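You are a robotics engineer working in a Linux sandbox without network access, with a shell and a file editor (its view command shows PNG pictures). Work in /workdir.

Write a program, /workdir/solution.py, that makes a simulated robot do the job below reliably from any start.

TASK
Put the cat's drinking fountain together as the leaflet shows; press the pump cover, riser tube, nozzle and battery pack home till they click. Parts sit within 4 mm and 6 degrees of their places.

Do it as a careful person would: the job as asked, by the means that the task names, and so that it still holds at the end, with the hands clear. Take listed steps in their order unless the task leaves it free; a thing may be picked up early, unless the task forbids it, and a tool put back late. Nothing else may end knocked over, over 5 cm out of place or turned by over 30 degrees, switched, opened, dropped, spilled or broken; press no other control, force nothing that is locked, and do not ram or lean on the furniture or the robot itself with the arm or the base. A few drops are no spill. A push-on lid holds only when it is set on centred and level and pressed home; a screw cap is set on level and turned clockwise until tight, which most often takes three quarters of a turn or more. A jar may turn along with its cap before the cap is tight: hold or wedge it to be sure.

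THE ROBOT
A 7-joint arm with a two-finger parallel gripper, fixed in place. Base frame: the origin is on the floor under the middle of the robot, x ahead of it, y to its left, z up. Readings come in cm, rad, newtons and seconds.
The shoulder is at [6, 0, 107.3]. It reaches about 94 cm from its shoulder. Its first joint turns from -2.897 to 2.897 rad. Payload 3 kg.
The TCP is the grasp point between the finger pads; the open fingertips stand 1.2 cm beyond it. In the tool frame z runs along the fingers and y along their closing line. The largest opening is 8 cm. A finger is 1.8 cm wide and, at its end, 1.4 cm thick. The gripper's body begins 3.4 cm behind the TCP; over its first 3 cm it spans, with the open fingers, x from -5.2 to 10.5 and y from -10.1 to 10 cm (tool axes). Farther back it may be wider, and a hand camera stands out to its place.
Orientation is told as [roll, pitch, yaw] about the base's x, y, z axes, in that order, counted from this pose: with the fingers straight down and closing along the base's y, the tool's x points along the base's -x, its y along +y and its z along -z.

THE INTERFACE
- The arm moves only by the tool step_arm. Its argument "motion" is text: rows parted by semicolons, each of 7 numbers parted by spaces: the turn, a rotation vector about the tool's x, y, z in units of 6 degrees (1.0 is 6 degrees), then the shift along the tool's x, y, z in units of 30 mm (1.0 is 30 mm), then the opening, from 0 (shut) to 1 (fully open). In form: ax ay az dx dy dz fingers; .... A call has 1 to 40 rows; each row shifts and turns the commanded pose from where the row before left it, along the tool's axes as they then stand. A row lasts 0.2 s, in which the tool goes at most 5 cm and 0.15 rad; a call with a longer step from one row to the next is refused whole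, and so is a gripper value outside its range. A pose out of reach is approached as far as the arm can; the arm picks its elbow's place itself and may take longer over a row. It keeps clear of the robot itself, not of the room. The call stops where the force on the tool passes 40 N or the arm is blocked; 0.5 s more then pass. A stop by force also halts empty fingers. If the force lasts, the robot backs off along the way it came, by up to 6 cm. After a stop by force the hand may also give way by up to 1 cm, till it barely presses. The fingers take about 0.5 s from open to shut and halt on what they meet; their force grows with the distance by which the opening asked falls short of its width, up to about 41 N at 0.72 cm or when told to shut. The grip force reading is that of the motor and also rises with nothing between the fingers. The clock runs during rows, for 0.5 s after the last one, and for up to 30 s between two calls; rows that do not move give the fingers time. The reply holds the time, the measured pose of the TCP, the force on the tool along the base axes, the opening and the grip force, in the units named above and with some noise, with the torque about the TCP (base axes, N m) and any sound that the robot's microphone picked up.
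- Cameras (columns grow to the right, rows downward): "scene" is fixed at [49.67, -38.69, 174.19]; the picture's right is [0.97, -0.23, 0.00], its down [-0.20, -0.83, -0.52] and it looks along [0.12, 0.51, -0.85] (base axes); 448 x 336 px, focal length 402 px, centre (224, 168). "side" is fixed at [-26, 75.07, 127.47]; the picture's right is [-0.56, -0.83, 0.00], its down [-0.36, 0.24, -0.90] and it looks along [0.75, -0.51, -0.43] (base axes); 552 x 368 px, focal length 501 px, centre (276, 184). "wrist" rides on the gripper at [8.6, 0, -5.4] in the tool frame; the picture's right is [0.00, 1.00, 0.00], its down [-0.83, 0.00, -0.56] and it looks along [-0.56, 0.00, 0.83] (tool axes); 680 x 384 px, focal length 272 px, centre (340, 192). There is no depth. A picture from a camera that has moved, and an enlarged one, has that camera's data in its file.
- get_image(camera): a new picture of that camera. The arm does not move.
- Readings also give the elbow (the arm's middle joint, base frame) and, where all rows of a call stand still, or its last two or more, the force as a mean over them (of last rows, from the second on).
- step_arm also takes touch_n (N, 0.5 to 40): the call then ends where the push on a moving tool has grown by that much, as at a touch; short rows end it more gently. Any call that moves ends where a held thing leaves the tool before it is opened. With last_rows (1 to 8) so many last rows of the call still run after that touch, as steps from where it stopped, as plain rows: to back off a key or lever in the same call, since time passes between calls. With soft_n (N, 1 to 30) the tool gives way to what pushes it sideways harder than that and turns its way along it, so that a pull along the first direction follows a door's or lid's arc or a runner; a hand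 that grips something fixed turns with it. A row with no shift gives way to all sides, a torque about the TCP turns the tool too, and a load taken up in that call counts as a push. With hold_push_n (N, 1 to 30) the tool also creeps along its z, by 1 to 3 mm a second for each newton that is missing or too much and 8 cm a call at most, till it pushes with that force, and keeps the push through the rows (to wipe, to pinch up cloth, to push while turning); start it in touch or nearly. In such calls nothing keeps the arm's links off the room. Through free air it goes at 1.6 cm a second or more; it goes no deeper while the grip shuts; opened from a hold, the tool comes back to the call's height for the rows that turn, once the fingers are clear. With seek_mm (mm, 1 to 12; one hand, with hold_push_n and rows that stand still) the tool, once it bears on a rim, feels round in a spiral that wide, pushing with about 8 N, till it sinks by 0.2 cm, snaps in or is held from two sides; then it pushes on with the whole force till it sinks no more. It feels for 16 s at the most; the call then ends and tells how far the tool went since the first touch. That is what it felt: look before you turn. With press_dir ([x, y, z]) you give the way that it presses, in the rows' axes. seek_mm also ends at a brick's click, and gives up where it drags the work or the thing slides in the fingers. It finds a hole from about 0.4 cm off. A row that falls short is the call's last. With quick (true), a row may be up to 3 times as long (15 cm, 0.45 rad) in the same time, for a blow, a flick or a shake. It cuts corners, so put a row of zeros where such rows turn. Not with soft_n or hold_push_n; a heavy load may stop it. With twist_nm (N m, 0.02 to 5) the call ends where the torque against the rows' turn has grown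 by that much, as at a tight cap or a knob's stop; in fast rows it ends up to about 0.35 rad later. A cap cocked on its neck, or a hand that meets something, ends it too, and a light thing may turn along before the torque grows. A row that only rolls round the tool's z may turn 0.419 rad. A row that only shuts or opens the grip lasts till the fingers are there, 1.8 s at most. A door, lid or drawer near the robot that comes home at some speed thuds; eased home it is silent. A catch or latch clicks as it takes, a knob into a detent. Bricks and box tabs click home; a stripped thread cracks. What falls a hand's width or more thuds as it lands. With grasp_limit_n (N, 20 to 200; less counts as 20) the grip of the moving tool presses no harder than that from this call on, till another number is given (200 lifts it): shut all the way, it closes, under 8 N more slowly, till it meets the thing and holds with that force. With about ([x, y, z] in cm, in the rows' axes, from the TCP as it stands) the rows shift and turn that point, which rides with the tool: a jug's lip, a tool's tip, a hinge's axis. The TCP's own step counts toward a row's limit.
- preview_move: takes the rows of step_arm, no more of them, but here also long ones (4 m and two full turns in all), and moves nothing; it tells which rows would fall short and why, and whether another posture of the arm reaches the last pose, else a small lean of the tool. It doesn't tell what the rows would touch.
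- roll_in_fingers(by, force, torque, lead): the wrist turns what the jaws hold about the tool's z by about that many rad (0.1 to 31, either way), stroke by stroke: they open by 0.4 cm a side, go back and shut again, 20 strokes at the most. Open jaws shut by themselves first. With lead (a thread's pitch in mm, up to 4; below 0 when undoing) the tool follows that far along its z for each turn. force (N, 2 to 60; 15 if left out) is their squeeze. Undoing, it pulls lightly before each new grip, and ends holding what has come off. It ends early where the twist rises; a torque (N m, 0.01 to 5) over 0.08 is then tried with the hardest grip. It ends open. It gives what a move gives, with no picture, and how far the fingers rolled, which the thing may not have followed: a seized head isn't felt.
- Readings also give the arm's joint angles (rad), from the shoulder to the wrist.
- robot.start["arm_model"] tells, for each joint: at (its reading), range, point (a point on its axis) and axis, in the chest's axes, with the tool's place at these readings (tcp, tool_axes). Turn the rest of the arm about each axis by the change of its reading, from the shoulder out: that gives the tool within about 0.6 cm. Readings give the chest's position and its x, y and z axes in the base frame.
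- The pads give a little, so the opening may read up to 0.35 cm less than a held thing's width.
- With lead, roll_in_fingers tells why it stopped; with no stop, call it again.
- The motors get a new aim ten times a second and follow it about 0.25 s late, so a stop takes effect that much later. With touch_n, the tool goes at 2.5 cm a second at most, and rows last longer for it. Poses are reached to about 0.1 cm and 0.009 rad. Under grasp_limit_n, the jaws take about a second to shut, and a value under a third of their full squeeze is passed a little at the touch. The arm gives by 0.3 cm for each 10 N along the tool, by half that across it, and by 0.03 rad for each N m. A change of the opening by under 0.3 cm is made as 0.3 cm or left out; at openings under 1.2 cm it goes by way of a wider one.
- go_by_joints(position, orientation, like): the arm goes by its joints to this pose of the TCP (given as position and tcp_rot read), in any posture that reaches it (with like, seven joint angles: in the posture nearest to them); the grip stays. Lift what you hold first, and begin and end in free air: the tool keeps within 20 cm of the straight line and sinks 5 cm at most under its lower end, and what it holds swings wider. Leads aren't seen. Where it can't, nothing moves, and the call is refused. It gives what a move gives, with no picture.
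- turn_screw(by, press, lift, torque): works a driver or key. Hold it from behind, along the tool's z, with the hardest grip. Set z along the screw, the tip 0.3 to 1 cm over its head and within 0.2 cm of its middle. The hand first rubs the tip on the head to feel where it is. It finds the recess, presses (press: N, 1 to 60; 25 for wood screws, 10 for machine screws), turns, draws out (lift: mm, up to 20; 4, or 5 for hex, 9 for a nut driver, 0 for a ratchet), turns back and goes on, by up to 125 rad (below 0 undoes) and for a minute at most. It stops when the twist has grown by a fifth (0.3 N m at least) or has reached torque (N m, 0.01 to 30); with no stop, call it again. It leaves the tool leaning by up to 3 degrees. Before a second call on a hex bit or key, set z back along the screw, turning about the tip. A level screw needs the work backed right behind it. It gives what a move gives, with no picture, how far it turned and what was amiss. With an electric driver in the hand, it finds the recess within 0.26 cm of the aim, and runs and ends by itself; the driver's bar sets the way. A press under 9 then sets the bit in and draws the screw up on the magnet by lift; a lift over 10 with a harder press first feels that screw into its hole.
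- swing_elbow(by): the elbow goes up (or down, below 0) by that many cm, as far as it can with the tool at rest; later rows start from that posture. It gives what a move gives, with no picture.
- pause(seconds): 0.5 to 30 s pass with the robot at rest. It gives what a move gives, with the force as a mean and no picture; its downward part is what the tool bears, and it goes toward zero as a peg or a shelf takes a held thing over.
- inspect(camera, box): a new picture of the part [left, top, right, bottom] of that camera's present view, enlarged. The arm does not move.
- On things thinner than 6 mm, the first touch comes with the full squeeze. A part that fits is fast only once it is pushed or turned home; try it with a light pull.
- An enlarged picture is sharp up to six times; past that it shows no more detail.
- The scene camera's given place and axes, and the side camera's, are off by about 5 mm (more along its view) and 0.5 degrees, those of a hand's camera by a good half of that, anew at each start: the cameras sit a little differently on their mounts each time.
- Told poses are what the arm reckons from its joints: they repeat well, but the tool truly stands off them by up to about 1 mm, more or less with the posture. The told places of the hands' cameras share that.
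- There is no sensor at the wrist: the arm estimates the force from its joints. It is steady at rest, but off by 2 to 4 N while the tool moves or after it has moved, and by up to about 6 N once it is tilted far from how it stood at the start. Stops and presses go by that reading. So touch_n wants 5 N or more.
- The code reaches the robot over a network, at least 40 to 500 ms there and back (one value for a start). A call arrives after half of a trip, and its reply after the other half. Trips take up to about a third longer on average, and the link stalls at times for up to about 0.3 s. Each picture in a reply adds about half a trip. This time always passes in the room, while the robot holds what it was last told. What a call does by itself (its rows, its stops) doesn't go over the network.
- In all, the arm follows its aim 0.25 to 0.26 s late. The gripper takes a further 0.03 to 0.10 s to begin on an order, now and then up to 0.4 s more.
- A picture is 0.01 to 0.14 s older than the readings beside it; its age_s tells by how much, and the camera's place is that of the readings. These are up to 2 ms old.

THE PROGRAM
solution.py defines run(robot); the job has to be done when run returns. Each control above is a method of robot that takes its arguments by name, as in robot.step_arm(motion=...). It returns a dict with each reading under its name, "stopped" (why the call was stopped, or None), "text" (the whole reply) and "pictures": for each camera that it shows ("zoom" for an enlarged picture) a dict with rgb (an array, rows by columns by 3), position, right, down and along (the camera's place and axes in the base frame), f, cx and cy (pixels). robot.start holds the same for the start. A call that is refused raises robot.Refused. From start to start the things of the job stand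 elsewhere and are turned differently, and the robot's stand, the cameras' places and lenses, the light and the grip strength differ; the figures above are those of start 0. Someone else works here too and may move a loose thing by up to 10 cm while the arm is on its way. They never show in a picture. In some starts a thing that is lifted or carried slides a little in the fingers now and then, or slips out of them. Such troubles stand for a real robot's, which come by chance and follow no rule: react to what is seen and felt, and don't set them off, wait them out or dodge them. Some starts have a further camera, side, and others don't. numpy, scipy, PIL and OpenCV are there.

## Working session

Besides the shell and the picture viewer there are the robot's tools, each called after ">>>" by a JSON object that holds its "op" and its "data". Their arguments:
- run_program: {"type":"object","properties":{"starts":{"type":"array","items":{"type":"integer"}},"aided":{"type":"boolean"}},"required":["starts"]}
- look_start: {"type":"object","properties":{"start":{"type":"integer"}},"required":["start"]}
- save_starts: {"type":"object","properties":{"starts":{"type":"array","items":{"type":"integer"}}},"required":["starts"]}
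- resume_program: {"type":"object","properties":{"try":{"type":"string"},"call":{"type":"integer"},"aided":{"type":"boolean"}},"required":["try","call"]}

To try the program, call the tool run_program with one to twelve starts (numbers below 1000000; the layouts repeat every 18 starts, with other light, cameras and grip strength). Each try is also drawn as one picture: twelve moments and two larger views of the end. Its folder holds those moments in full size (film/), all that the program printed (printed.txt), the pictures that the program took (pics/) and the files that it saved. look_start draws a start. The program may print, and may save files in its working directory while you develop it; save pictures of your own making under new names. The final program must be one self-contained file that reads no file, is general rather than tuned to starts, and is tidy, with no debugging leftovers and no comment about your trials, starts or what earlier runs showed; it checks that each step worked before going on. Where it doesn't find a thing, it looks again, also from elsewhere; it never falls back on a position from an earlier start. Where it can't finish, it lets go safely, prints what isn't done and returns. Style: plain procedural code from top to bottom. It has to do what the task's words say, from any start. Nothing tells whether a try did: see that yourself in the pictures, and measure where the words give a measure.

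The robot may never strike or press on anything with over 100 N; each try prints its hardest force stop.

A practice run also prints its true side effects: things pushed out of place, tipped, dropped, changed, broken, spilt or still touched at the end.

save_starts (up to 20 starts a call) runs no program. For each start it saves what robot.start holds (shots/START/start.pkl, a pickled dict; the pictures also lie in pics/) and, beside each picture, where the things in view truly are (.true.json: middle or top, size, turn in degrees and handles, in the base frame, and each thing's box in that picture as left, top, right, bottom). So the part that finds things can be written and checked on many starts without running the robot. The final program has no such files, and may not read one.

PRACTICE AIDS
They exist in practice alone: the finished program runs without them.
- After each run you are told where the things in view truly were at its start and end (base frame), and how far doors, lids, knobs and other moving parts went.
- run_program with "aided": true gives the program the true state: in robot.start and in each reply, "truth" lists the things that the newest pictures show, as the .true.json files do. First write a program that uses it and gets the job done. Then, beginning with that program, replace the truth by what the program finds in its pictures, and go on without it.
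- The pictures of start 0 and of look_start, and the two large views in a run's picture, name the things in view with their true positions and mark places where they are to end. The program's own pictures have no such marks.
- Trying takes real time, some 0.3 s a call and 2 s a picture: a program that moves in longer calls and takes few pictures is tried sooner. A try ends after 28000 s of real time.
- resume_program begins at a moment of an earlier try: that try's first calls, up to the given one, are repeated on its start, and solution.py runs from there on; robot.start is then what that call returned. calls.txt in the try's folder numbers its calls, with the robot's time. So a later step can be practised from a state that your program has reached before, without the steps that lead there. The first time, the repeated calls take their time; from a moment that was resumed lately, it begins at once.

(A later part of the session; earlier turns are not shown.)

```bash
        raise RuntimeError('it does not sit home')
    thing.fitted = True


def get_clear():
    """After a mishap: lift the hand, and put down what it still holds."""
    thing = job.held
    if thing and (job.width < 0.5 * thing.width or job.opening > 0):
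        job.held = None
    if not job.held:
        set_fingers(min(job.width + 1, 8))
    rise(5, 1.5)
    if job.held:
        put_down(LYING[thing.kind] if tilt_of(job.tool @ job.hold) > 0.8 and thing.kind in LYING else np.eye(4))


def fit_part(thing):
    for _ in range(9):
        try:
            job.opening = job.opening if job.held else 8
            advance(thing)
        except (RuntimeError, job.robot.Refused) as trouble:
            print('The %s: %s.' % (thing.kind, trouble))
            try:
                get_clear()
            except (RuntimeError, job.robot.Refused) as trouble:
                print('While getting clear: %s.' % trouble)
        if thing.fitted:
            return True
    return False


def begin(robot):
    job.robot, job.offset, job.mount_error, job.clicked = robot, np.eye(4), np.eye(4), False
    note(robot.start)
    job.aim, job.opening, job.held, job.hold = job.tool, 8, None, None
    job.mount = inv(job.tool) @ camera_of(robot.start['pictures']['wrist'])
    job.shoulder = np.add(robot.start['chest position'], robot.start['arm_model']['point'][0])
    job.table, job.leaflet, job.views = 74.0, None, []
    kinds = ['bowl', 'holder', 'block'] + [kind for kind in STEPS for _ in range(3 if kind == 'filter' else 1)]
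    job.things = [SimpleNamespace(kind=kind, pose=None, fitted=kind in ('bowl', 'holder'), seen=False) for kind in kinds]


def run(robot):
    begin(robot)
    parts = [thing for thing in job.things if thing.kind in STEPS]
    try:
        find_bowl()
        calibrate()
        survey()
        for thing in parts:
            if not fit_part(thing):
                break
        rise(8)
    except (RuntimeError, robot.Refused) as trouble:
        print('Stopped: %s.' % trouble)
    left = [thing.kind for thing in parts if not thing.fitted]
    print('Not fitted: %s.' % ', '.join(left) if left else 'The fountain is put together.')
E
python3 - <<'E'
s=open('/workdir/src/a_head.py').read()
s=s.replace("at=np.array(at),\n","at=np.array(at), outline=outline,\n").replace("walls=(), low=None)","walls=(), low=None, outline=None)")
s=s.replace('''def shifted(T, by):
    return pose(by) @ T''','''def shifted(T, by):
    return pose(by, 0 * np.asarray(by)) @ T''')
open('/workdir/src/a_head.py','w').write(s)
E
cat > dbg.py <<'E'


# ---- development logging
import pickle as _pk, time as _tm, traceback as _tb
_N={'cat fountain bowl':'bowl','fountain pump':'pump','impeller':'impeller','pump cover':'cover','foam sleeve':'sleeve','riser tube':'riser','filter basket':'basket','carbon filter':'filter','steel drinking dish':'dish','flower spout':'flower','nozzle':'nozzle','battery pack':'battery','small drying block':'block','fountain leaflet':'leaflet'}
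_L=[];_P=[];_S=dict(truth=None,calls=0,stack=[])
def _log(*a): _L.append('%4d %6.1f '%(_S['calls'],_S.get('t',0))+' '*len(_S['stack'])+' '.join(np.array2string(x,precision=2,suppress_small=True,max_line_width=200) if isinstance(x,np.ndarray) else str(x) for x in a))
class _Rob:
    def __init__(s,r): s.r=r;s.start=r.start;s.Refused=r.Refused
    def __getattr__(s,n):
        def f(**k):
            _S['calls']+=1
            try: r=getattr(s.r,n)(**k)
            except s.r.Refused as e: _log('REFUSED',n,str(e)[:200]);raise
            if r.get('truth') and n in('get_image','inspect'): _S['truth']=r['truth']
            if n=='step_arm':
                _S['t']=r['time']
                _log('step',k['motion'].count(';')+1,{a:b for a,b in k.items() if a not in('motion','press_dir')} or '',r['position'],r['tcp_rot'],'F',r['force'],'w',r['width'],r['finger_force'],r.get('heard') or '',(r['stopped'] or '')[:150])
            if n=='preview_move' and 'fall short' in r['text']: _log('preview',r['text'][:260])
            return r
        return f
def _wrap(name):
    g=globals()[name]
    def f(*a,**k):
        _log('>'+name,*[x.kind for x in a if hasattr(x,'kind')]);_S['stack'].append(name)
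        try: r=g(*a,**k)
        except RuntimeError as e: _log('!',e);raise
        finally: _S['stack'].pop()
        if name=='choose_grip': _log('grip',a[1],None if r is None else (hand_values(a[0].pose@r[0]).round(2).tolist(),r[1:]))
        if name=='calibrate': _log('cal',job.table,job.mount_error[:3,3],turn_of(job.mount_error)*1000,'offset',job.offset[:3,3],'bowl',named('bowl').pose[:3,3],np.degrees(turn_of(named('bowl').pose)[2]).round(1))
        if name=='survey': _log('stock',[(t.kind,None if t.pose is None else middle_of(t).round(1).tolist()[:2]) for t in job.things])
        if name in('check_seated','measure'): _log('=',r)
        return r
    globals()[name]=f
for _n in WRAP: _wrap(_n)
_picture=picture
def picture(*a):
    p=_picture(*a);p.id=len(_P);p.truth=_S['truth']
    _P.append(dict(jpg=cv2.imencode('.png',p.rgb)[1],pose=p.pose,f=p.f,centre=p.centre,tool=p.tool,width=p.width,truth=p.truth,where='/'.join(_S['stack']),fits=[],table=job.table,middle=getattr(job,'middle',None),leaflet=job.leaflet,
        things=[(t.kind,t.pose,t.fitted) for t in job.things],held=job.held and job.held.kind,hold=job.hold,call=_S['calls']));return p
_fit=fit
def fit(pic,shape,T,reach,others=(),frame=None,spread=None):
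    R,q=_fit(pic,shape,T,reach,others,frame,spread)
    kind=([k for k,v in SHAPES.items() if v[0] is shape[0]]+['fingers'])[0]
    err=''
    if pic.truth and kind in _N.values():
        h={'bowl':8.4,'block':1.6,'battery':6.2}.get(kind) or shape[0].outline[:,1].max()
        c=apply(R,np.array([[0,0,h/2]]))[0];t=[x for x in pic.truth if _N.get(x['name'])==kind]
        if t:
            t=min(t,key=lambda x:norm(x['centre']-c));tc=t['centre']-(1.8*level(np.radians(t['yaw'])) if kind=='bowl' else 0)
            err='ERR %s tilt %.1f/%s'%(np.round(c-tc,2).tolist(),np.degrees(tilt_of(R)),t['tilt'])
    F=pic.tool if 'measure_hold' in _S['stack'] or kind=='fingers' else np.eye(4)
    _log('fit#%d'%pic.id,kind,'q%.2f'%q,'d',F[:3,:3].T@(R-T)[:3,3],np.degrees(F[:3,:3].T@turn_of(R@inv(T))).round(1),err)
    _P[pic.id]['fits'].append(dict(kind=kind,n=len(shape),T0=T,T=R,q=q,reach=reach,frame=frame,spread=spread,others=[(([k for k,v in SHAPES.items() if v is s]+[None])[0],t) for s,t in others]))
    return R,q
_run=run
def run(robot):
    t=_tm.process_time()
    try: _run(_Rob(robot))
    except Exception: print(_tb.format_exc()[-1500:]);_log(_tb.format_exc())
    print('calls',_S['calls'],'pics',len(_P),'cpu %.0f'%(_tm.process_time()-t),'t',_S.get('t'))
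    open('log.txt','w').write('\n'.join(_L)+'\n');_pk.dump(_P,open('pics.pkl','wb'))
E
cat > build.py <<'E'
import glob,sys,re
s=''.join(open(f).read() for f in sorted(glob.glob('/workdir/src/[a-z]_*.py')))
if 'final' not in sys.argv:
    names=[n for n in 'find_bowl calibrate survey locate measure choose_grip pick measure_hold put_down line_up insert press let_go check_seated advance get_clear overview press_down nudge right_up reseat'.split() if 'def %s('%n in s]
    s+='\nWRAP=%r\n'%names+open('/workdir/dbg.py').read()
open('/workdir/solution.py','w').write(s);compile(s,'s','exec');print(len(s.splitlines()),'lines')
E
python3 build.py; python3 -m pyflakes solution.py 2>&1 | head
```

```text
1318 lines
python3.13: No module named pyflakes
```

>>> {"op": "run_program", "data": {"starts": [2], "aided": true}}

```text
start 2: the program ran to its end; ended at 46 s after 43 calls; force stops 0; side effects: none; picture: runs/013_start2/film.png
truly, at the start (base frame, cm): cat fountain bowl middle [49.9, -24.4, 78.2], turned -90.0 degrees; fountain pump middle [47.3, 7.9, 75.3], turned -15.0 degrees; impeller middle [47.4, -0.9, 75.3], turned 99.0 degrees; foam sleeve middle [35.0, -10.6, 75.7], turned -13.0 degrees; filter basket middle [59.4, -2.1, 75.7], turned 90.0 degrees; carbon filter middle [34.0, -48.7, 74.8], turned 32.0 degrees; carbon filter middle [62.8, -44.9, 74.8], turned 43.0 degrees; carbon filter middle [33.0, -60.4, 74.8], turned -59.0 degrees; steel drinking dish middle [49.0, -51.1, 75.1], turned 179.0 degrees; flower spout middle [32.3, -37.3, 74.8], turned -167.0 degrees; pump cover middle [53.5, 14.8, 75.6], turned -23.0 degrees; riser tube middle [44.0, -7.5, 74.9], turned 125.0 degrees; nozzle middle [32.9, -26.6, 74.8], turned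 -174.0 degrees; battery pack middle [64.1, -61.0, 75.0], turned 157.0 degrees; small drying block middle [37.8, 0.5, 74.8], turned -90.0 degrees
truly, at the end (base frame, cm): cat fountain bowl middle [49.9, -24.4, 78.2], turned -90.0 degrees; fountain pump middle [47.3, 7.9, 75.3], turned -15.0 degrees; impeller middle [47.4, -0.9, 75.3], turned 99.0 degrees; foam sleeve middle [35.0, -10.6, 75.7], turned -13.0 degrees; filter basket middle [59.4, -2.1, 75.7], turned 90.0 degrees; carbon filter middle [34.0, -48.7, 74.8], turned 32.0 degrees; carbon filter middle [62.8, -44.9, 74.8], turned 43.0 degrees; carbon filter middle [33.0, -60.4, 74.8], turned -59.0 degrees; steel drinking dish middle [49.0, -51.1, 75.1], turned 179.0 degrees; flower spout middle [32.3, -37.3, 74.8], turned -167.0 degrees; pump cover middle [53.5, 14.8, 75.6], turned -23.0 degrees; riser tube middle [44.0, -7.5, 74.9], turned 125.0 degrees; nozzle middle [32.9, -26.6, 74.8], turned -174.0 degrees; battery pack middle [64.1, -61.0, 75.0], turned 157.0 degrees; small drying block middle [37.8, 0.5, 74.8], turned -90.0 degrees
          ~~~~~~~~^^^^^^^
  File "solution.py", line 1217, in fit_part
    advance(thing)
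    ~~~~~~~^^^^^^^
  File "solution.py", line 1282, in f
    try: r=g(*a,**k)
           ~^^^^^^^^
  File "solution.py", line 1180, in advance
    locate(thing)
    ~~~~~~^^^^^^^
  File "solution.py", line 1282, in f
    try: r=g(*a,**k)
           ~^^^^^^^^
  File "solution.py", line 945, in locate
    if measure(thing, 1.2):
       ~~~~~~~^^^^^^^^^^^^
  File "solution.py", line 1282, in f
    try: r=g(*a,**k)
           ~^^^^^^^^
  File "solution.py", line 921, in measure
    T, quality = max((fit(pic, SHAPES[kind], T, (reach, reach, 0, 0, 0, turning), others, pivot) for T in guesses),
                 ~~~^^^^^^^^^^^^^^^^^^^^^^^^^^^^^^^^^^^^^^^^^^^^^^^^^^^^^^^^^^^^^^^^^^^^^^^^^^^^^^^^^^^^^^^^^^^^^^^
                     key=lambda result: result[1])
                     ^^^^^^^^^^^^^^^^^^^^^^^^^^^^^
  File "solution.py", line 921, in <genexpr>
    T, quality = max((fit(pic, SHAPES[kind], T, (reach, reach, 0, 0, 0, turning), others, pivot) for T in guesses),
                      ~~~^^^^^^^^^^^^^^^^^^^^^^^^^^^^^^^^^^^^^^^^^^^^^^^^^^^^^^^^^^^^^^^^^^^^^^^
  File "solution.py", line 1306, in fit
    t=min(t,key=lambda x:norm(x['centre']-c));tc=t['centre']-(1.8*level(np.radians(t['yaw'])) if kind=='bowl' else 0)
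                                                 ~~~~~~~~~~~^^~~~~~~~~~~~~~~~~~~~~~~~~~~~~~~~~~~~~~~~~~~~~~~~~~~~~~~~
TypeError: unsupported operand type(s) for -: 'list' and 'int'

calls 43 pics 15 cpu 8 t 45.1
```

```bash
cd /workdir; cat dbg.py; cat build.py; cat runs/013_start2/log.txt | head -80; wc -l src/*.py
```

```text
# ---- development logging
import pickle as _pk, time as _tm, traceback as _tb
_N={'cat fountain bowl':'bowl','fountain pump':'pump','impeller':'impeller','pump cover':'cover','foam sleeve':'sleeve','riser tube':'riser','filter basket':'basket','carbon filter':'filter','steel drinking dish':'dish','flower spout':'flower','nozzle':'nozzle','battery pack':'battery','small drying block':'block','fountain leaflet':'leaflet'}
_L=[];_P=[];_S=dict(truth=None,calls=0,stack=[])
def _log(*a): _L.append('%4d %6.1f '%(_S['calls'],_S.get('t',0))+' '*len(_S['stack'])+' '.join(np.array2string(x,precision=2,suppress_small=True,max_line_width=200) if isinstance(x,np.ndarray) else str(x) for x in a))
class _Rob:
    def __init__(s,r): s.r=r;s.start=r.start;s.Refused=r.Refused
    def __getattr__(s,n):
        def f(**k):
            _S['calls']+=1
            try: r=getattr(s.r,n)(**k)
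            except s.r.Refused as e: _log('REFUSED',n,str(e)[:200]);raise
            if r.get('truth') and n in('get_image','inspect'): _S['truth']=r['truth']
            if n=='step_arm':
                _S['t']=r['time']
                _log('step',k['motion'].count(';')+1,{a:b for a,b in k.items() if a not in('motion','press_dir')} or '',r['position'],r['tcp_rot'],'F',r['force'],'w',r['width'],r['finger_force'],r.get('heard') or '',(r['stopped'] or '')[:150])
            if n=='preview_move' and 'fall short' in r['text']: _log('preview',r['text'][:260])
            return r
        return f
def _wrap(name):
    g=globals()[name]
    def f(*a,**k):
        _log('>'+name,*[x.kind for x in a if hasattr(x,'kind')]);_S['stack'].append(name)
        try: r=g(*a,**k)
        except RuntimeError as e: _log('!',e);raise
        finally: _S['stack'].pop()
        if name=='choose_grip': _log('grip',a[1],None if r is None else (hand_values(a[0].pose@r[0]).round(2).tolist(),r[1:]))
        if name=='calibrate': _log('cal',job.table,job.mount_error[:3,3],turn_of(job.mount_error)*1000,'offset',job.offset[:3,3],'bowl',named('bowl').pose[:3,3],np.degrees(turn_of(named('bowl').pose)[2]).round(1))
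        if name=='survey': _log('stock',[(t.kind,None if t.pose is None else middle_of(t).round(1).tolist()[:2]) for t in job.things])
        if name in('check_seated','measure'): _log('=',r)
        return r
    globals()[name]=f
for _n in WRAP: _wrap(_n)
_picture=picture
def picture(*a):
    p=_picture(*a);p.id=len(_P);p.truth=_S['truth']
    _P.append(dict(jpg=cv2.imencode('.png',p.rgb)[1],pose=p.pose,f=p.f,centre=p.centre,tool=p.tool,width=p.width,truth=p.truth,where='/'.join(_S['stack']),fits=[],table=job.table,middle=getattr(job,'middle',None),leaflet=job.leaflet,
        things=[(t.kind,t.pose,t.fitted) for t in job.things],held=job.held and job.held.kind,hold=job.hold,call=_S['calls']));return p
_fit=fit
def fit(pic,shape,T,reach,others=(),frame=None,spread=None):
    R,q=_fit(pic,shape,T,reach,others,frame,spread)
    kind=([k for k,v in SHAPES.items() if v[0] is shape[0]]+['fingers'])[0]
    err=''
    if pic.truth and kind in _N.values():
        h={'bowl':8.4,'block':1.6,'battery':6.2}.get(kind) or shape[0].outline[:,1].max()
        c=apply(R,np.array([[0,0,h/2]]))[0];t=[x for x in pic.truth if _N.get(x['name'])==kind]
        if t:
            t=min(t,key=lambda x:norm(x['centre']-c));tc=t['centre']-(1.8*level(np.radians(t['yaw'])) if kind=='bowl' else 0)
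            err='ERR %s tilt %.1f/%s'%(np.round(c-tc,2).tolist(),np.degrees(tilt_of(R)),t['tilt'])
    F=pic.tool if 'measure_hold' in _S['stack'] or kind=='fingers' else np.eye(4)
    _log('fit#%d'%pic.id,kind,'q%.2f'%q,'d',F[:3,:3].T@(R-T)[:3,3],np.degrees(F[:3,:3].T@turn_of(R@inv(T))).round(1),err)
    _P[pic.id]['fits'].append(dict(kind=kind,n=len(shape),T0=T,T=R,q=q,reach=reach,frame=frame,spread=spread,others=[(([k for k,v in SHAPES.items() if v is s]+[None])[0],t) for s,t in others]))
    return R,q
_run=run
def run(robot):
    t=_tm.process_time()
    try: _run(_Rob(robot))
    except Exception: print(_tb.format_exc()[-1500:]);_log(_tb.format_exc())
    print('calls',_S['calls'],'pics',len(_P),'cpu %.0f'%(_tm.process_time()-t),'t',_S.get('t'))
    open('log.txt','w').write('\n'.join(_L)+'\n');_pk.dump(_P,open('pics.pkl','wb'))
import glob,sys,re
s=''.join(open(f).read() for f in sorted(glob.glob('/workdir/src/[a-z]_*.py')))
if 'final' not in sys.argv:
    names=[n for n in 'find_bowl calibrate survey locate measure choose_grip pick measure_hold put_down line_up insert press let_go check_seated advance get_clear overview press_down nudge right_up reseat'.split() if 'def %s('%n in s]
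    s+='\nWRAP=%r\n'%names+open('/workdir/dbg.py').read()
open('/workdir/solution.py','w').write(s);compile(s,'s','exec');print(len(s.splitlines()),'lines')
   0    0.0 >find_bowl
   0    0.0  >overview
   2    2.1   step 7  [48.45, -33.84, 106.91] [-0.003, 0.448, -0.674] F [-0.8, 0.1, 0.9] w 8.0 0.0  
   3    2.1  >overview
   5    3.7   step 1  [47.13, -37.26, 106.88] [0.005, 0.452, -0.733] F [-1.2, 0.1, 0.7] w 8.0 0.0  
   6    3.7  >overview
   8    6.2   step 7  [59.98, -12.71, 106.83] [-0.003, 0.452, -0.237] F [-0.9, -0.1, 0.4] w 8.0 0.1  
   9    6.2 >calibrate
  11   10.6  step 14  [50.93, -20.32, 92.87] [-0.002, 0.103, -1.984] F [-0.8, 0.9, 1.7] w 8.0 0.0  
  12   10.6  fit#3 bowl q0.73 d [-0.24  0.07 -0.6 ] [-0.1  0.3 -0. ] ERR [-0.32, -0.27, -0.6] tilt 0.3/0
  14   14.3  step 13  [51.85, -24.02, 97.94] [0.002, 0.501, -0.475] F [-0.9, 0.8, 0.2] w 8.0 0.2  
  15   14.3  fit#4 bowl q0.80 d [ 0.13  0.18 -0.79] [-0.2 -0.2 -0. ] ERR [0.02, -0.15, -0.79] tilt 0.3/0
  17   16.3  step 4  [48.07, -22.06, 90.21] [0.002, 0.054, -0.482] F [-0.7, 0.8, 0.5] w 8.0 0.0  
  18   16.3  fit#5 bowl q0.71 d [ 0.41  0.07 -0.72] [-0.3 -0.   0. ] ERR [0.31, -0.26, -0.72] tilt 0.3/0
  20   20.0  step 12  [48.45, -25.52, 92.99] [-0.002, 0.098, 1.071] F [-3.3, 0.1, -1.7] w 8.0 0.0  
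  21   20.0  fit#6 bowl q0.71 d [ 0.39  0.71 -0.64] [ 0.2 -0.2  0. ] ERR [0.27, 0.35, -0.64] tilt 0.3/0
  23   23.7  step 12  [51.41, -23.77, 92.2] [0.0, 0.152, 2.621] F [-2.1, -1.5, -0.7] w 8.0 0.0  
  24   23.7  fit#7 bowl q0.75 d [-0.22  0.71 -0.62] [ 0.3  0.  -0. ] ERR [-0.31, 0.34, -0.62] tilt 0.4/0
  25   23.7  fit#8 fingers q0.92 d [ 0.02  0.02 -0.03] [-0.  0.  0.] 
  25   23.7 cal 73.96984530499735 [ 0.05 -0.01 -0.74] [2.34 3.08 0.66] offset [ 0.02  0.02 -0.03] bowl [ 49.86 -22.56  73.97] -90.1
  25   23.7 >survey
  25   23.7  >overview
  27   29.6   step 21  [46.32, 1.93, 106.76] [-0.004, 0.451, 0.04] F [-1.4, 0.9, 0.4] w 8.0 0.2  
  28   30.4   step 1  [46.17, 1.8, 106.88] [-0.002, 0.45, 0.044] F [-1.3, 1.6, 0.0] w 8.0 0.1  
  29   30.4  >overview
  31   32.9   step 6  [46.28, -21.94, 106.83] [0.007, 0.454, -0.491] F [-1.0, 0.8, 0.5] w 8.0 0.0  
  32   32.9  >overview
  34   35.3   step 6  [46.5, -45.6, 106.76] [0.004, 0.452, -0.84] F [-2.4, 1.2, -0.1] w 8.0 0.1  
  35   36.1   step 1  [46.32, -45.62, 106.81] [0.001, 0.45, -0.848] F [-0.9, 0.7, -0.2] w 8.0 0.0  
  36   36.1  >overview
  38   38.3   step 4  [39.62, -58.07, 103.73] [0.002, 0.03, -1.042] F [-1.0, -1.4, 1.3] w 8.0 0.0  
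  39   38.3 stock [('bowl', [49.9, -22.6]), ('holder', [49.8, -32.9]), ('block', [37.8, 0.5]), ('pump', [47.3, 8.0]), ('impeller', [47.4, -1.5]), ('cover', [53.4, 14.8]), ('sleeve', [35.0, -10.5]), ('riser', [43.9, -7.2]), ('basket', [59.5, -2.2]), ('filter', [62.7, -45.0]), ('filter', [33.0, -60.2]), ('filter', [34.0, -48.5]), ('dish', [49.1, -50.8]), ('flower', [32.2, -37.2]), ('nozzle', [32.6, -26.8]), ('battery', [63.9, -61.0])]
  39   38.3 >advance pump
  39   38.3  >locate pump
  39   38.3   >overview
  41   45.1    step 17  [48.54, 8.24, 94.15] [-0.002, 0.452, 0.19] F [-2.7, -2.5, -0.4] w 8.0 0.2  
  42   45.1   >measure pump
  43   45.1 Traceback (most recent call last):
  File "solution.py", line 1315, in run
    try: _run(_Rob(robot))
         ~~~~^^^^^^^^^^^^^
  File "solution.py", line 1248, in run
    if not fit_part(thing):
           ~~~~~~~~^^^^^^^
  File "solution.py", line 1217, in fit_part
    advance(thing)
    ~~~~~~~^^^^^^^
  File "solution.py", line 1282, in f
    try: r=g(*a,**k)
           ~^^^^^^^^
  File "solution.py", line 1180, in advance
    locate(thing)
    ~~~~~~^^^^^^^
  File "solution.py", line 1282, in f
    try: r=g(*a,**k)
           ~^^^^^^^^
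  File "solution.py", line 945, in locate
    if measure(thing, 1.2):
       ~~~~~~~^^^^^^^^^^^^
  File "solution.py", line 1282, in f
    try: r=g(*a,**k)
           ~^^^^^^^^
  File "solution.py", line 921, in measure
    T, quality = max((fit(pic, SHAPES[kind], T, (reach, reach, 0, 0, 0, turning), others, pivot) for T in guesses),
                 ~~~^^^^^^^^^^^^^^^^^^^^^^^^^^^^^^^^^^^^^^^^^^^^^^^^^^^^^^^^^^^^^^^^^^^^^^^^^^^^^^^^^^^^^^^^^^^^^^^
                     key=lambda result: result[1])
                     ^^^^^^^^^^^^^^^^^^^^^^^^^^^^^
  File "solution.py", line 921, in <genexpr>
    T, quality = max((fit(pic, SHAPES[kind], T, (reach, reach, 0, 0, 0, turning), others, pivot) for T in guesses),
                      ~~~^^^^^^^^^^^^^^^^^^^^^^^^^^^^^^^^^^^^^^^^^^^^^^^^^^^^^^^^^^^^^^^^^^^^^^^
  File "solution.py", line 1306, in fit
    t=min(t,key=lambda x:norm(x['centre']-c));tc=t['centre']-(1.8*level(np.radians(t['yaw'])) if kind=='bowl' else 0)
                                                 ~~~~~~~~~~~^^~~~~~~~~~~~~~~~~~~~~~~~~~~~~~~~~~~~~~~~~~~~~~~~~~~~~~~~
TypeError: unsupported operand type(s) for -: 'list' and 'int'

  100 src/a_head.py
   97 src/b_parts.py
  115 src/c_arm.py
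  158 src/d_vision.py
  105 src/e_find.py
  115 src/f_plan.py
  258 src/g_look.py
  306 src/h_job.py
 1254 total
```

```bash
cd /workdir; cat src/a_head.py src/b_parts.py src/c_arm.py
```

```text
"""Put the cat's drinking fountain together.

Lengths are in cm, angles in rad, and a pose is a 4x4 matrix in the base frame. Each part is found
with the wrist camera, picked up, measured in the fingers, set over its measured seat, lowered or
pressed home, and looked at again before the next one is fetched.
"""
from types import SimpleNamespace

import cv2
import numpy as np
from numpy.linalg import inv, norm
from scipy.ndimage import map_coordinates
from scipy.spatial import cKDTree
from scipy.spatial.transform import Rotation

job = SimpleNamespace()     # what is known about the robot and the table in this run
UP = np.array([0.0, 0.0, 1.0])


# ---------------------------------------------------------------- geometry

def pose(at=(0, 0, 0), turn=(0, 0, 0)):
    """The pose (or stack of poses) with this place and rotation vector."""
    at = np.asarray(at, float)
    T = np.tile(np.eye(4), at.shape[:-1] + (1, 1))
    T[..., :3, :3] = Rotation.from_rotvec(np.array(turn, float)).as_matrix()
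    T[..., :3, 3] = at
    return T


def apply(T, points):
    return points @ np.swapaxes(T[..., :3, :3], -1, -2) + T[..., None, :3, 3]


def shifted(T, by):
    return pose(by, 0 * np.asarray(by)) @ T


def turn_of(T):
    return Rotation.from_matrix(T[:3, :3]).as_rotvec()


def heading(v):
    return np.arctan2(v[1], v[0])


def level(angle):
    return np.stack([np.cos(angle), np.sin(angle), 0 * np.asarray(angle)], -1)


def tilt_of(T):
    return np.arccos(np.clip(T[2, 2], -1, 1))


def lathe(*outline, at=(0, 0, 0)):
    """A round solid from its (radius, height) outline, which runs outward, up and back in."""
    outline = np.array(outline, float)
    sides = np.roll(outline, -1, 0) - outline
    lengths = norm(sides, axis=1)
    sides /= lengths[:, None]
    gap = 0.06 + 0.03 * outline[:, 0].max()
    points, tangents, walls = [], [], []
    for corner, before, side, length in zip(outline, np.roll(sides, 1, 0), sides, lengths):
        if corner[0] > 0 and before[0] * side[1] - before[1] * side[0] > 0.6:
            angles = np.linspace(0, 2 * np.pi, int(2 * np.pi * corner[0] / gap), endpoint=False)
            points.append(corner[0] * level(angles) + corner[1] * UP + at)
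            tangents.append(level(angles + np.pi / 2))
        if side[1] > 0.3:
            walls += [[*(corner + s * side), *side] for s in np.arange(gap / 2, length, gap)]
    section = np.zeros(np.int32(outline.max(0)[::-1] * 50) + 6, np.uint8)
    cv2.fillPoly(section, [np.int32(np.round(outline * 50)) + [0, 2]], 1)
    radius = outline[:, 0].max()
    return SimpleNamespace(points=np.vstack(points), tangents=np.vstack(tangents), at=np.array(at), outline=outline,
                           walls=np.array(walls), section=cv2.erode(section, np.ones((5, 5))),
                           low=np.add(at, [-radius, -radius, outline[:, 1].min()]),
                           high=np.add(at, [radius, radius, outline[:, 1].max()]))


def wires(*ends):
    """Straight edges, each given by its two ends."""
    points, tangents = [], []
    for a, b in np.array(ends, float):
        count = int(np.clip(norm(b - a) / 0.15, 6, 40))
        points.append(np.linspace(a, b, count + 2)[1:-1])
        tangents.append(np.tile((b - a) / norm(b - a), (count, 1)))
    return SimpleNamespace(points=np.vstack(points), tangents=np.vstack(tangents), walls=(), low=None, outline=None)


def rectangle(x, y, z, gap=0.0):
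    """The ends of a level rectangle's sides, drawn back from its corners by gap."""
    return [side for s in (-1, 1) for side in (((s * x, gap - y, z), (s * x, y - gap, z)),
                                               ((gap - x, s * y, z), (x - gap, s * y, z)))]


def block(x, y, z, gap=0.2):
    """A box that stands on its origin, with these half widths and this height."""
    posts = [((i * x, j * y, gap), (i * x, j * y, z - gap)) for i in (-1, 1) for j in (-1, 1)]
    piece = wires(*rectangle(x, y, 0, gap), *rectangle(x, y, z, gap), *posts)
    piece.low, piece.high, piece.section = np.array([-x, -y, 0]) + 0.05, np.array([x, y, z]) - 0.05, None
    return piece


# ---------------------------------------------------------------- the parts, each standing on its origin

POCKETS = 4.48 * level(np.pi / 2 + np.arange(3) * 2 * np.pi / 3)
SHAPES = {
    'bowl': [lathe((0, 0), (8.5, 0), (8.5, 8.4), (8.0, 8.4), (8.0, 5.4), (7.2, 5.4), (7.2, 1), (0, 1)),
             lathe((1.8, 1), (2.1, 1), (2.1, 1.55), (1.8, 1.55))],
    'holder': [block(1.8, 2.8, 3.8), wires(*rectangle(1.2, 2.2, 3.8))],
    'pump': [lathe((0, 0), (1.7, 0), (1.7, 2.6), (0.68, 2.6), (0.56, 2.45), (0.56, 0.8), (0, 0.8))],
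    'impeller': [lathe((0, 0), (0.48, 0), (0.48, 1.7), (0.9, 1.7), (0.9, 1.8), (0.22, 1.8), (0.22, 2.6), (0, 2.6))],
    'cover': [lathe((0, 0), (2.0, 0), (2.0, 2.1), (0.48, 2.1), (0.48, 3.0), (0.36, 3.3), (0, 3.3))],
    'sleeve': [lathe((2.13, 0), (2.8, 0), (2.8, 3.4), (2.13, 3.4))],
    'riser': [lathe((0.52, 0), (1.2, 0), (1.2, 0.3), (0.7, 0.3), (0.7, 7.2), (0.62, 7.5), (0.52, 7.5))],
    'basket': [lathe((0.72, 0), (7.85, 0), (7.85, 1.5), (7.55, 1.5), (7.55, 0.3), (1.1, 0.3), (1.1, 3.4), (0.72, 3.4))]
    + [lathe((2.35, 0.3), (2.6, 0.3), (2.6, 0.8), (2.35, 0.8), at=pocket) for pocket in POCKETS],
    'filter': [lathe((0, 0), (2.2, 0), (2.2, 1.45), (2.05, 1.6), (0, 1.6))],
    'dish': [lathe((1.1, 0), (7.8, 0), (7.8, 0.8), (8.7, 0.8), (8.7, 0.9), (7.6, 0.9), (7.6, 0.2), (1.5, 0.2), (1.5, 2.2), (1.1, 2.2))],
    'flower': [lathe((0.76, 0), (1.3, 0), (1.3, 1.0), (2.75, 1.0), (2.75, 1.5), (0.76, 1.5))],
    'nozzle': [lathe((0, 0), (1.1, 0), (1.1, 1.22), (0.95, 1.48), (0.6, 1.7), (0, 1.7))],
    'battery': [block(1, 2, 6.2)],
    'block': [block(2.2, 2.2, 1.6)],
}
FINGER_EDGES = [wires(*[((x0, side * y0, z0), (x1, side * y1, z1)) for side in (-1, 1) for x0, y0, z0, x1, y1, z1 in (
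    (0.88, 4.2, 0.955, 0.88, 4.9, 0.955), (0.88, 4.96, 0.85, 0.88, 4.96, -0.45),
    (0.7, 4.87, -0.55, -0.8, 4.87, -0.55), (-0.895, 4.2, -0.55, -0.895, 4.8, -0.55))])]

# How the two long parts lie on the table, with their tops toward +x.
LYING = {'riser': pose((-3.75, 0, 1.2), (0, 1.64, 0)), 'battery': pose((-3.1, 0, 1.0), (0, np.pi / 2, 0))}

# Colours against the table's, as ranges of log red/green, log blue/green, log brightness and contrast.
COLOURS = {
    'grey': ((-0.05, 0.05), (-0.05, 0.05), (-0.7, 0.15), (0, 0.05)),
    'table': ((-0.055, 0.055), (-0.055, 0.055), (-0.5, 0.3), (0, 0.035)),
    'steel': ((-0.07, 0.09), (-0.08, 0.07), (-0.35, 0.13), (0, 9)),
    'pale': ((-0.06, 0.07), (-0.07, 0.06), (-0.12, 2), (0, 9)),
    'white': ((-0.06, 0.07), (-0.07, 0.06), (0.1, 2), (0, 9)),
    'spoked': ((-0.07, 0.08), (-0.08, 0.07), (-0.3, 2), (0.035, 9)),
    'black': ((-0.06, 0.06), (-0.03, 0.1), (-3, -0.3), (0, 9)),
    'speckled': ((0, 0.3), (-0.45, -0.02), (-3, -0.25), (0, 9)),
    'pale blue': ((-0.28, -0.08), (0.03, 0.2), (-0.8, 0.5), (0, 9)),
    'blue': ((-0.6, -0.2), (0.3, 0.8), (-1.5, 0.3), (0, 9)),
    'orange': ((0.38, 0.9), (-1.1, -0.3), (-1, 0.3), (0, 9)),
    'pink': ((0.22, 0.55), (0.03, 0.25), (-0.5, 0.6), (0, 9)),
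    'yellow': ((0.06, 0.3), (-1.5, -0.5), (-0.8, 0.4), (0, 9)),
    'green': ((-1, -0.35), (-0.3, 0), (-1.5, 0.2), (0, 9)),
    'wood': ((0.12, 0.33), (-0.55, -0.2), (-0.5, 0.4), (0, 9)),
}


def ring(radius, z, count=10):
    return radius * level(np.arange(count) * 2 * np.pi / count) + z * UP


def patch(x, y, z):
    return np.array([(i * x, j * y, z) for i in (0, -1, -0.5, 0.5, 1) for j in (-1, 1)])


# Each thing on the table: its colour, points of its top that show it, and the radius that it covers.
LOOKS = {
    'bowl': ('pale blue', ring(8.25, 8.4), 8.5),
    'dish': ('steel', ring(4.5, 0.2), 8.7),
    'basket': ('pale', ring(6.2, 0.4), 7.85),
    'sleeve': ('blue', ring(2.46, 3.4), 2.8),
    'flower': ('pink', ring(1.8, 1.5), 2.75),
    'battery': ('green', patch(2.5, 1.4, 2.0), 3.7),
    'cover': ('orange', ring(1.3, 2.1), 2.0),
    'nozzle': ('yellow', ring(0.6, 1.6), 1.1),
    'filter': ('speckled', ring(1.3, 1.6), 2.2),
    'pump': ('black', ring(1.2, 2.6), 1.7),
    'block': ('wood', ring(1.5, 1.6), 3.1),
    'riser': ('white', patch(3.0, 0.25, 1.2), 3.9),
    'impeller': ('spoked', ring(0.55, 2.3), 0.9),
}

# The leaflet leans back from the middle of its lower edge: half its width, its run, height and depth.
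LEAFLET = SimpleNamespace(half=21.0, run=13.5, height=26.5, depth=19.3)

# How a standing part is held: the height of the fingertips above its foot, and its width there.
# The second grip, lower down, serves to move a part that is hard to get at.
GRIPS = {
    'pump': ((2.12, 3.4), (0.9, 3.4)), 'impeller': ((2.05, 1.8), (1.3, 1.8)), 'cover': ((2.2, 0.96), (0.7, 4.0)),
    'sleeve': ((2.4, 5.6), (1.5, 5.6)), 'riser': ((5.3, 1.4),) * 2, 'basket': ((1.6, 2.2),) * 2,
    'filter': ((0.7, 4.4),) * 2, 'dish': ((0.8, 3.0),) * 2, 'flower': ((0.6, 5.5),) * 2,
    'nozzle': ((0.3, 2.2),) * 2, 'battery': ((4.6, 4.0),) * 2,
}

# The leaflet's steps in their order: what a part goes onto, its seat's height above the table,
# and how far above the seat the two first meet.
STEPS = {
    'pump': ('bowl', 1.0, 0.55), 'impeller': ('pump', 1.8, 1.8), 'cover': ('pump', 2.8, 1.6),
    'sleeve': ('cover', 1.0, 3.9), 'riser': ('cover', 4.9, 1.2), 'basket': ('riser', 5.4, 7.0),
    'filter': ('basket', 5.7, 0.5), 'dish': ('riser', 7.6, 4.8), 'flower': ('riser', 9.8, 2.6),
    'nozzle': ('riser', 11.6, 0.8), 'battery': ('holder', 0.3, 3.5),
}
CLICKS = ('cover', 'riser', 'nozzle', 'battery')
HOLDER = pose((10.3, 0, 0))


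# ---------------------------------------------------------------- moving the arm

DOWN = pose(turn=(0, np.pi, 0))


def hand_at(at, yaw, lean=0.0):
    """The hand with its camera behind it as seen along yaw, and its fingers leaning forward by lean."""
    return pose(at, yaw * UP) @ pose(turn=(0, -lean, 0)) @ DOWN


def bearing(point):
    return heading(point - job.shoulder)


def hand_values(T):
    """A hand pose as place, lean and roll of the wrist, with the roll counted within the last joint's range."""
    local = pose(turn=-bearing(T[:3, 3]) * UP) @ T @ DOWN
    axis = np.cross(UP, local[:3, 2])
    lean = axis * tilt_of(local) / max(norm(axis), 1e-9)
    roll = heading((pose(turn=-lean) @ local)[:3, 0])
    return np.r_[T[:3, 3], lean, (roll + 2.36) % (2 * np.pi) - 2.36]


def between(start, end, pace=4.0, turn=0.13):
    """Hand poses, one for each row, on the straight way from start to end."""
    first, last = hand_values(start), hand_values(end)

    def poses(shares):
        v = first + shares[:, None] * (last - first)
        facing = pose(v[:, :3], heading((v[:, :3] - job.shoulder).T)[:, None] * UP)
        return facing @ pose(0 * v[:, :3], v[:, 3:6]) @ pose(0 * v[:, :3], v[:, 6:] * UP) @ DOWN

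    shares = np.linspace(0, 1, 61)
    steps = inv(poses(shares[:-1])) @ poses(shares[1:])
    turns = Rotation.from_matrix(steps[:, :3, :3]).magnitude()
    rows = np.r_[0, np.cumsum(np.maximum(norm(steps[:, :3, 3], axis=1) / pace, turns / turn) + 1e-6)]
    return list(poses(np.interp(np.linspace(0, rows[-1], int(rows[-1]) + 2)[1:], rows, shares)))


def motion(start, poses):
    rows = []
    for T in poses:
        step = job.offset @ inv(start) @ T @ inv(job.offset)
        rows.append(' '.join('%.4f' % v for v in (*turn_of(step) / np.radians(6), *step[:3, 3] / 3, job.opening / 8)))
        start = T
    return ';'.join(rows)


def note(reply):
    told = pose(reply['position'], Rotation.from_euler('xyz', reply['tcp_rot']).as_rotvec()) @ DOWN
    job.tool, job.width = told @ job.offset, reply['width']
    job.clicked |= any(word in str(reply.get('heard')) for word in ('snap', 'click'))
    return reply


def send(poses, **options):
    """Run the rows that lead through these poses. Returns why they were stopped, or None."""
    for first in range(0, len(poses), 40):
        stopped = note(job.robot.step_arm(motion=motion(job.aim, poses[first:first + 40]), **options))['stopped']
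        job.aim = job.tool if stopped else poses[first:first + 40][-1]
        if stopped:
            return stopped
    return None


def check_hold():
    if job.held and job.width < 0.5 * job.held.width:
        raise RuntimeError('it slipped out of the fingers')


def move(goal, pace=4.0):
    """Take the hand straight to a pose through free air."""
    for _ in range(4):
        stopped = send(between(job.aim, goal, pace))
        check_hold()
        if stopped and 'left the tool' not in stopped:
            raise RuntimeError('the arm was stopped: ' + stopped)
        miss = inv(job.aim) @ job.tool
        close = norm(miss[:3, 3]) < 0.16 and norm(turn_of(miss)) < 0.02
        job.aim = job.aim @ pose(0.25 * miss[:3, 3], 0.25 * turn_of(miss)) if close else job.tool
        if close and not stopped:
            return
    if norm(job.tool[:3, 3] - goal[:3, 3]) > 0.4:
        raise RuntimeError('the hand did not get there')


def rise(by, pace=4.0):
    move(shifted(job.aim, by * UP), pace)


def lower(goal, pace=0.3, touch=6):
    """Go toward a pose till something is felt. Returns how far short of it the hand ended."""
    for _ in range(4):
        stopped = send(between(job.aim, goal, pace), touch_n=touch)
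        check_hold()
        if not stopped or 'left the tool' not in stopped:
            break
    return norm(job.tool[:3, 3] - goal[:3, 3])


def set_fingers(opening):
    job.opening = float(np.clip(opening, 0, 8))
    send([job.aim])


def press():
    """Push straight down, harder and harder, till there is a click. Returns whether there was one."""
    down = [float(v) for v in -job.tool[2, :3]]
    for force in (12, 17, 22, 26, 30):
        if not job.clicked:
            send([job.aim] * 10, hold_push_n=force, press_dir=down)
            job.aim = job.tool
    return job.clicked
```

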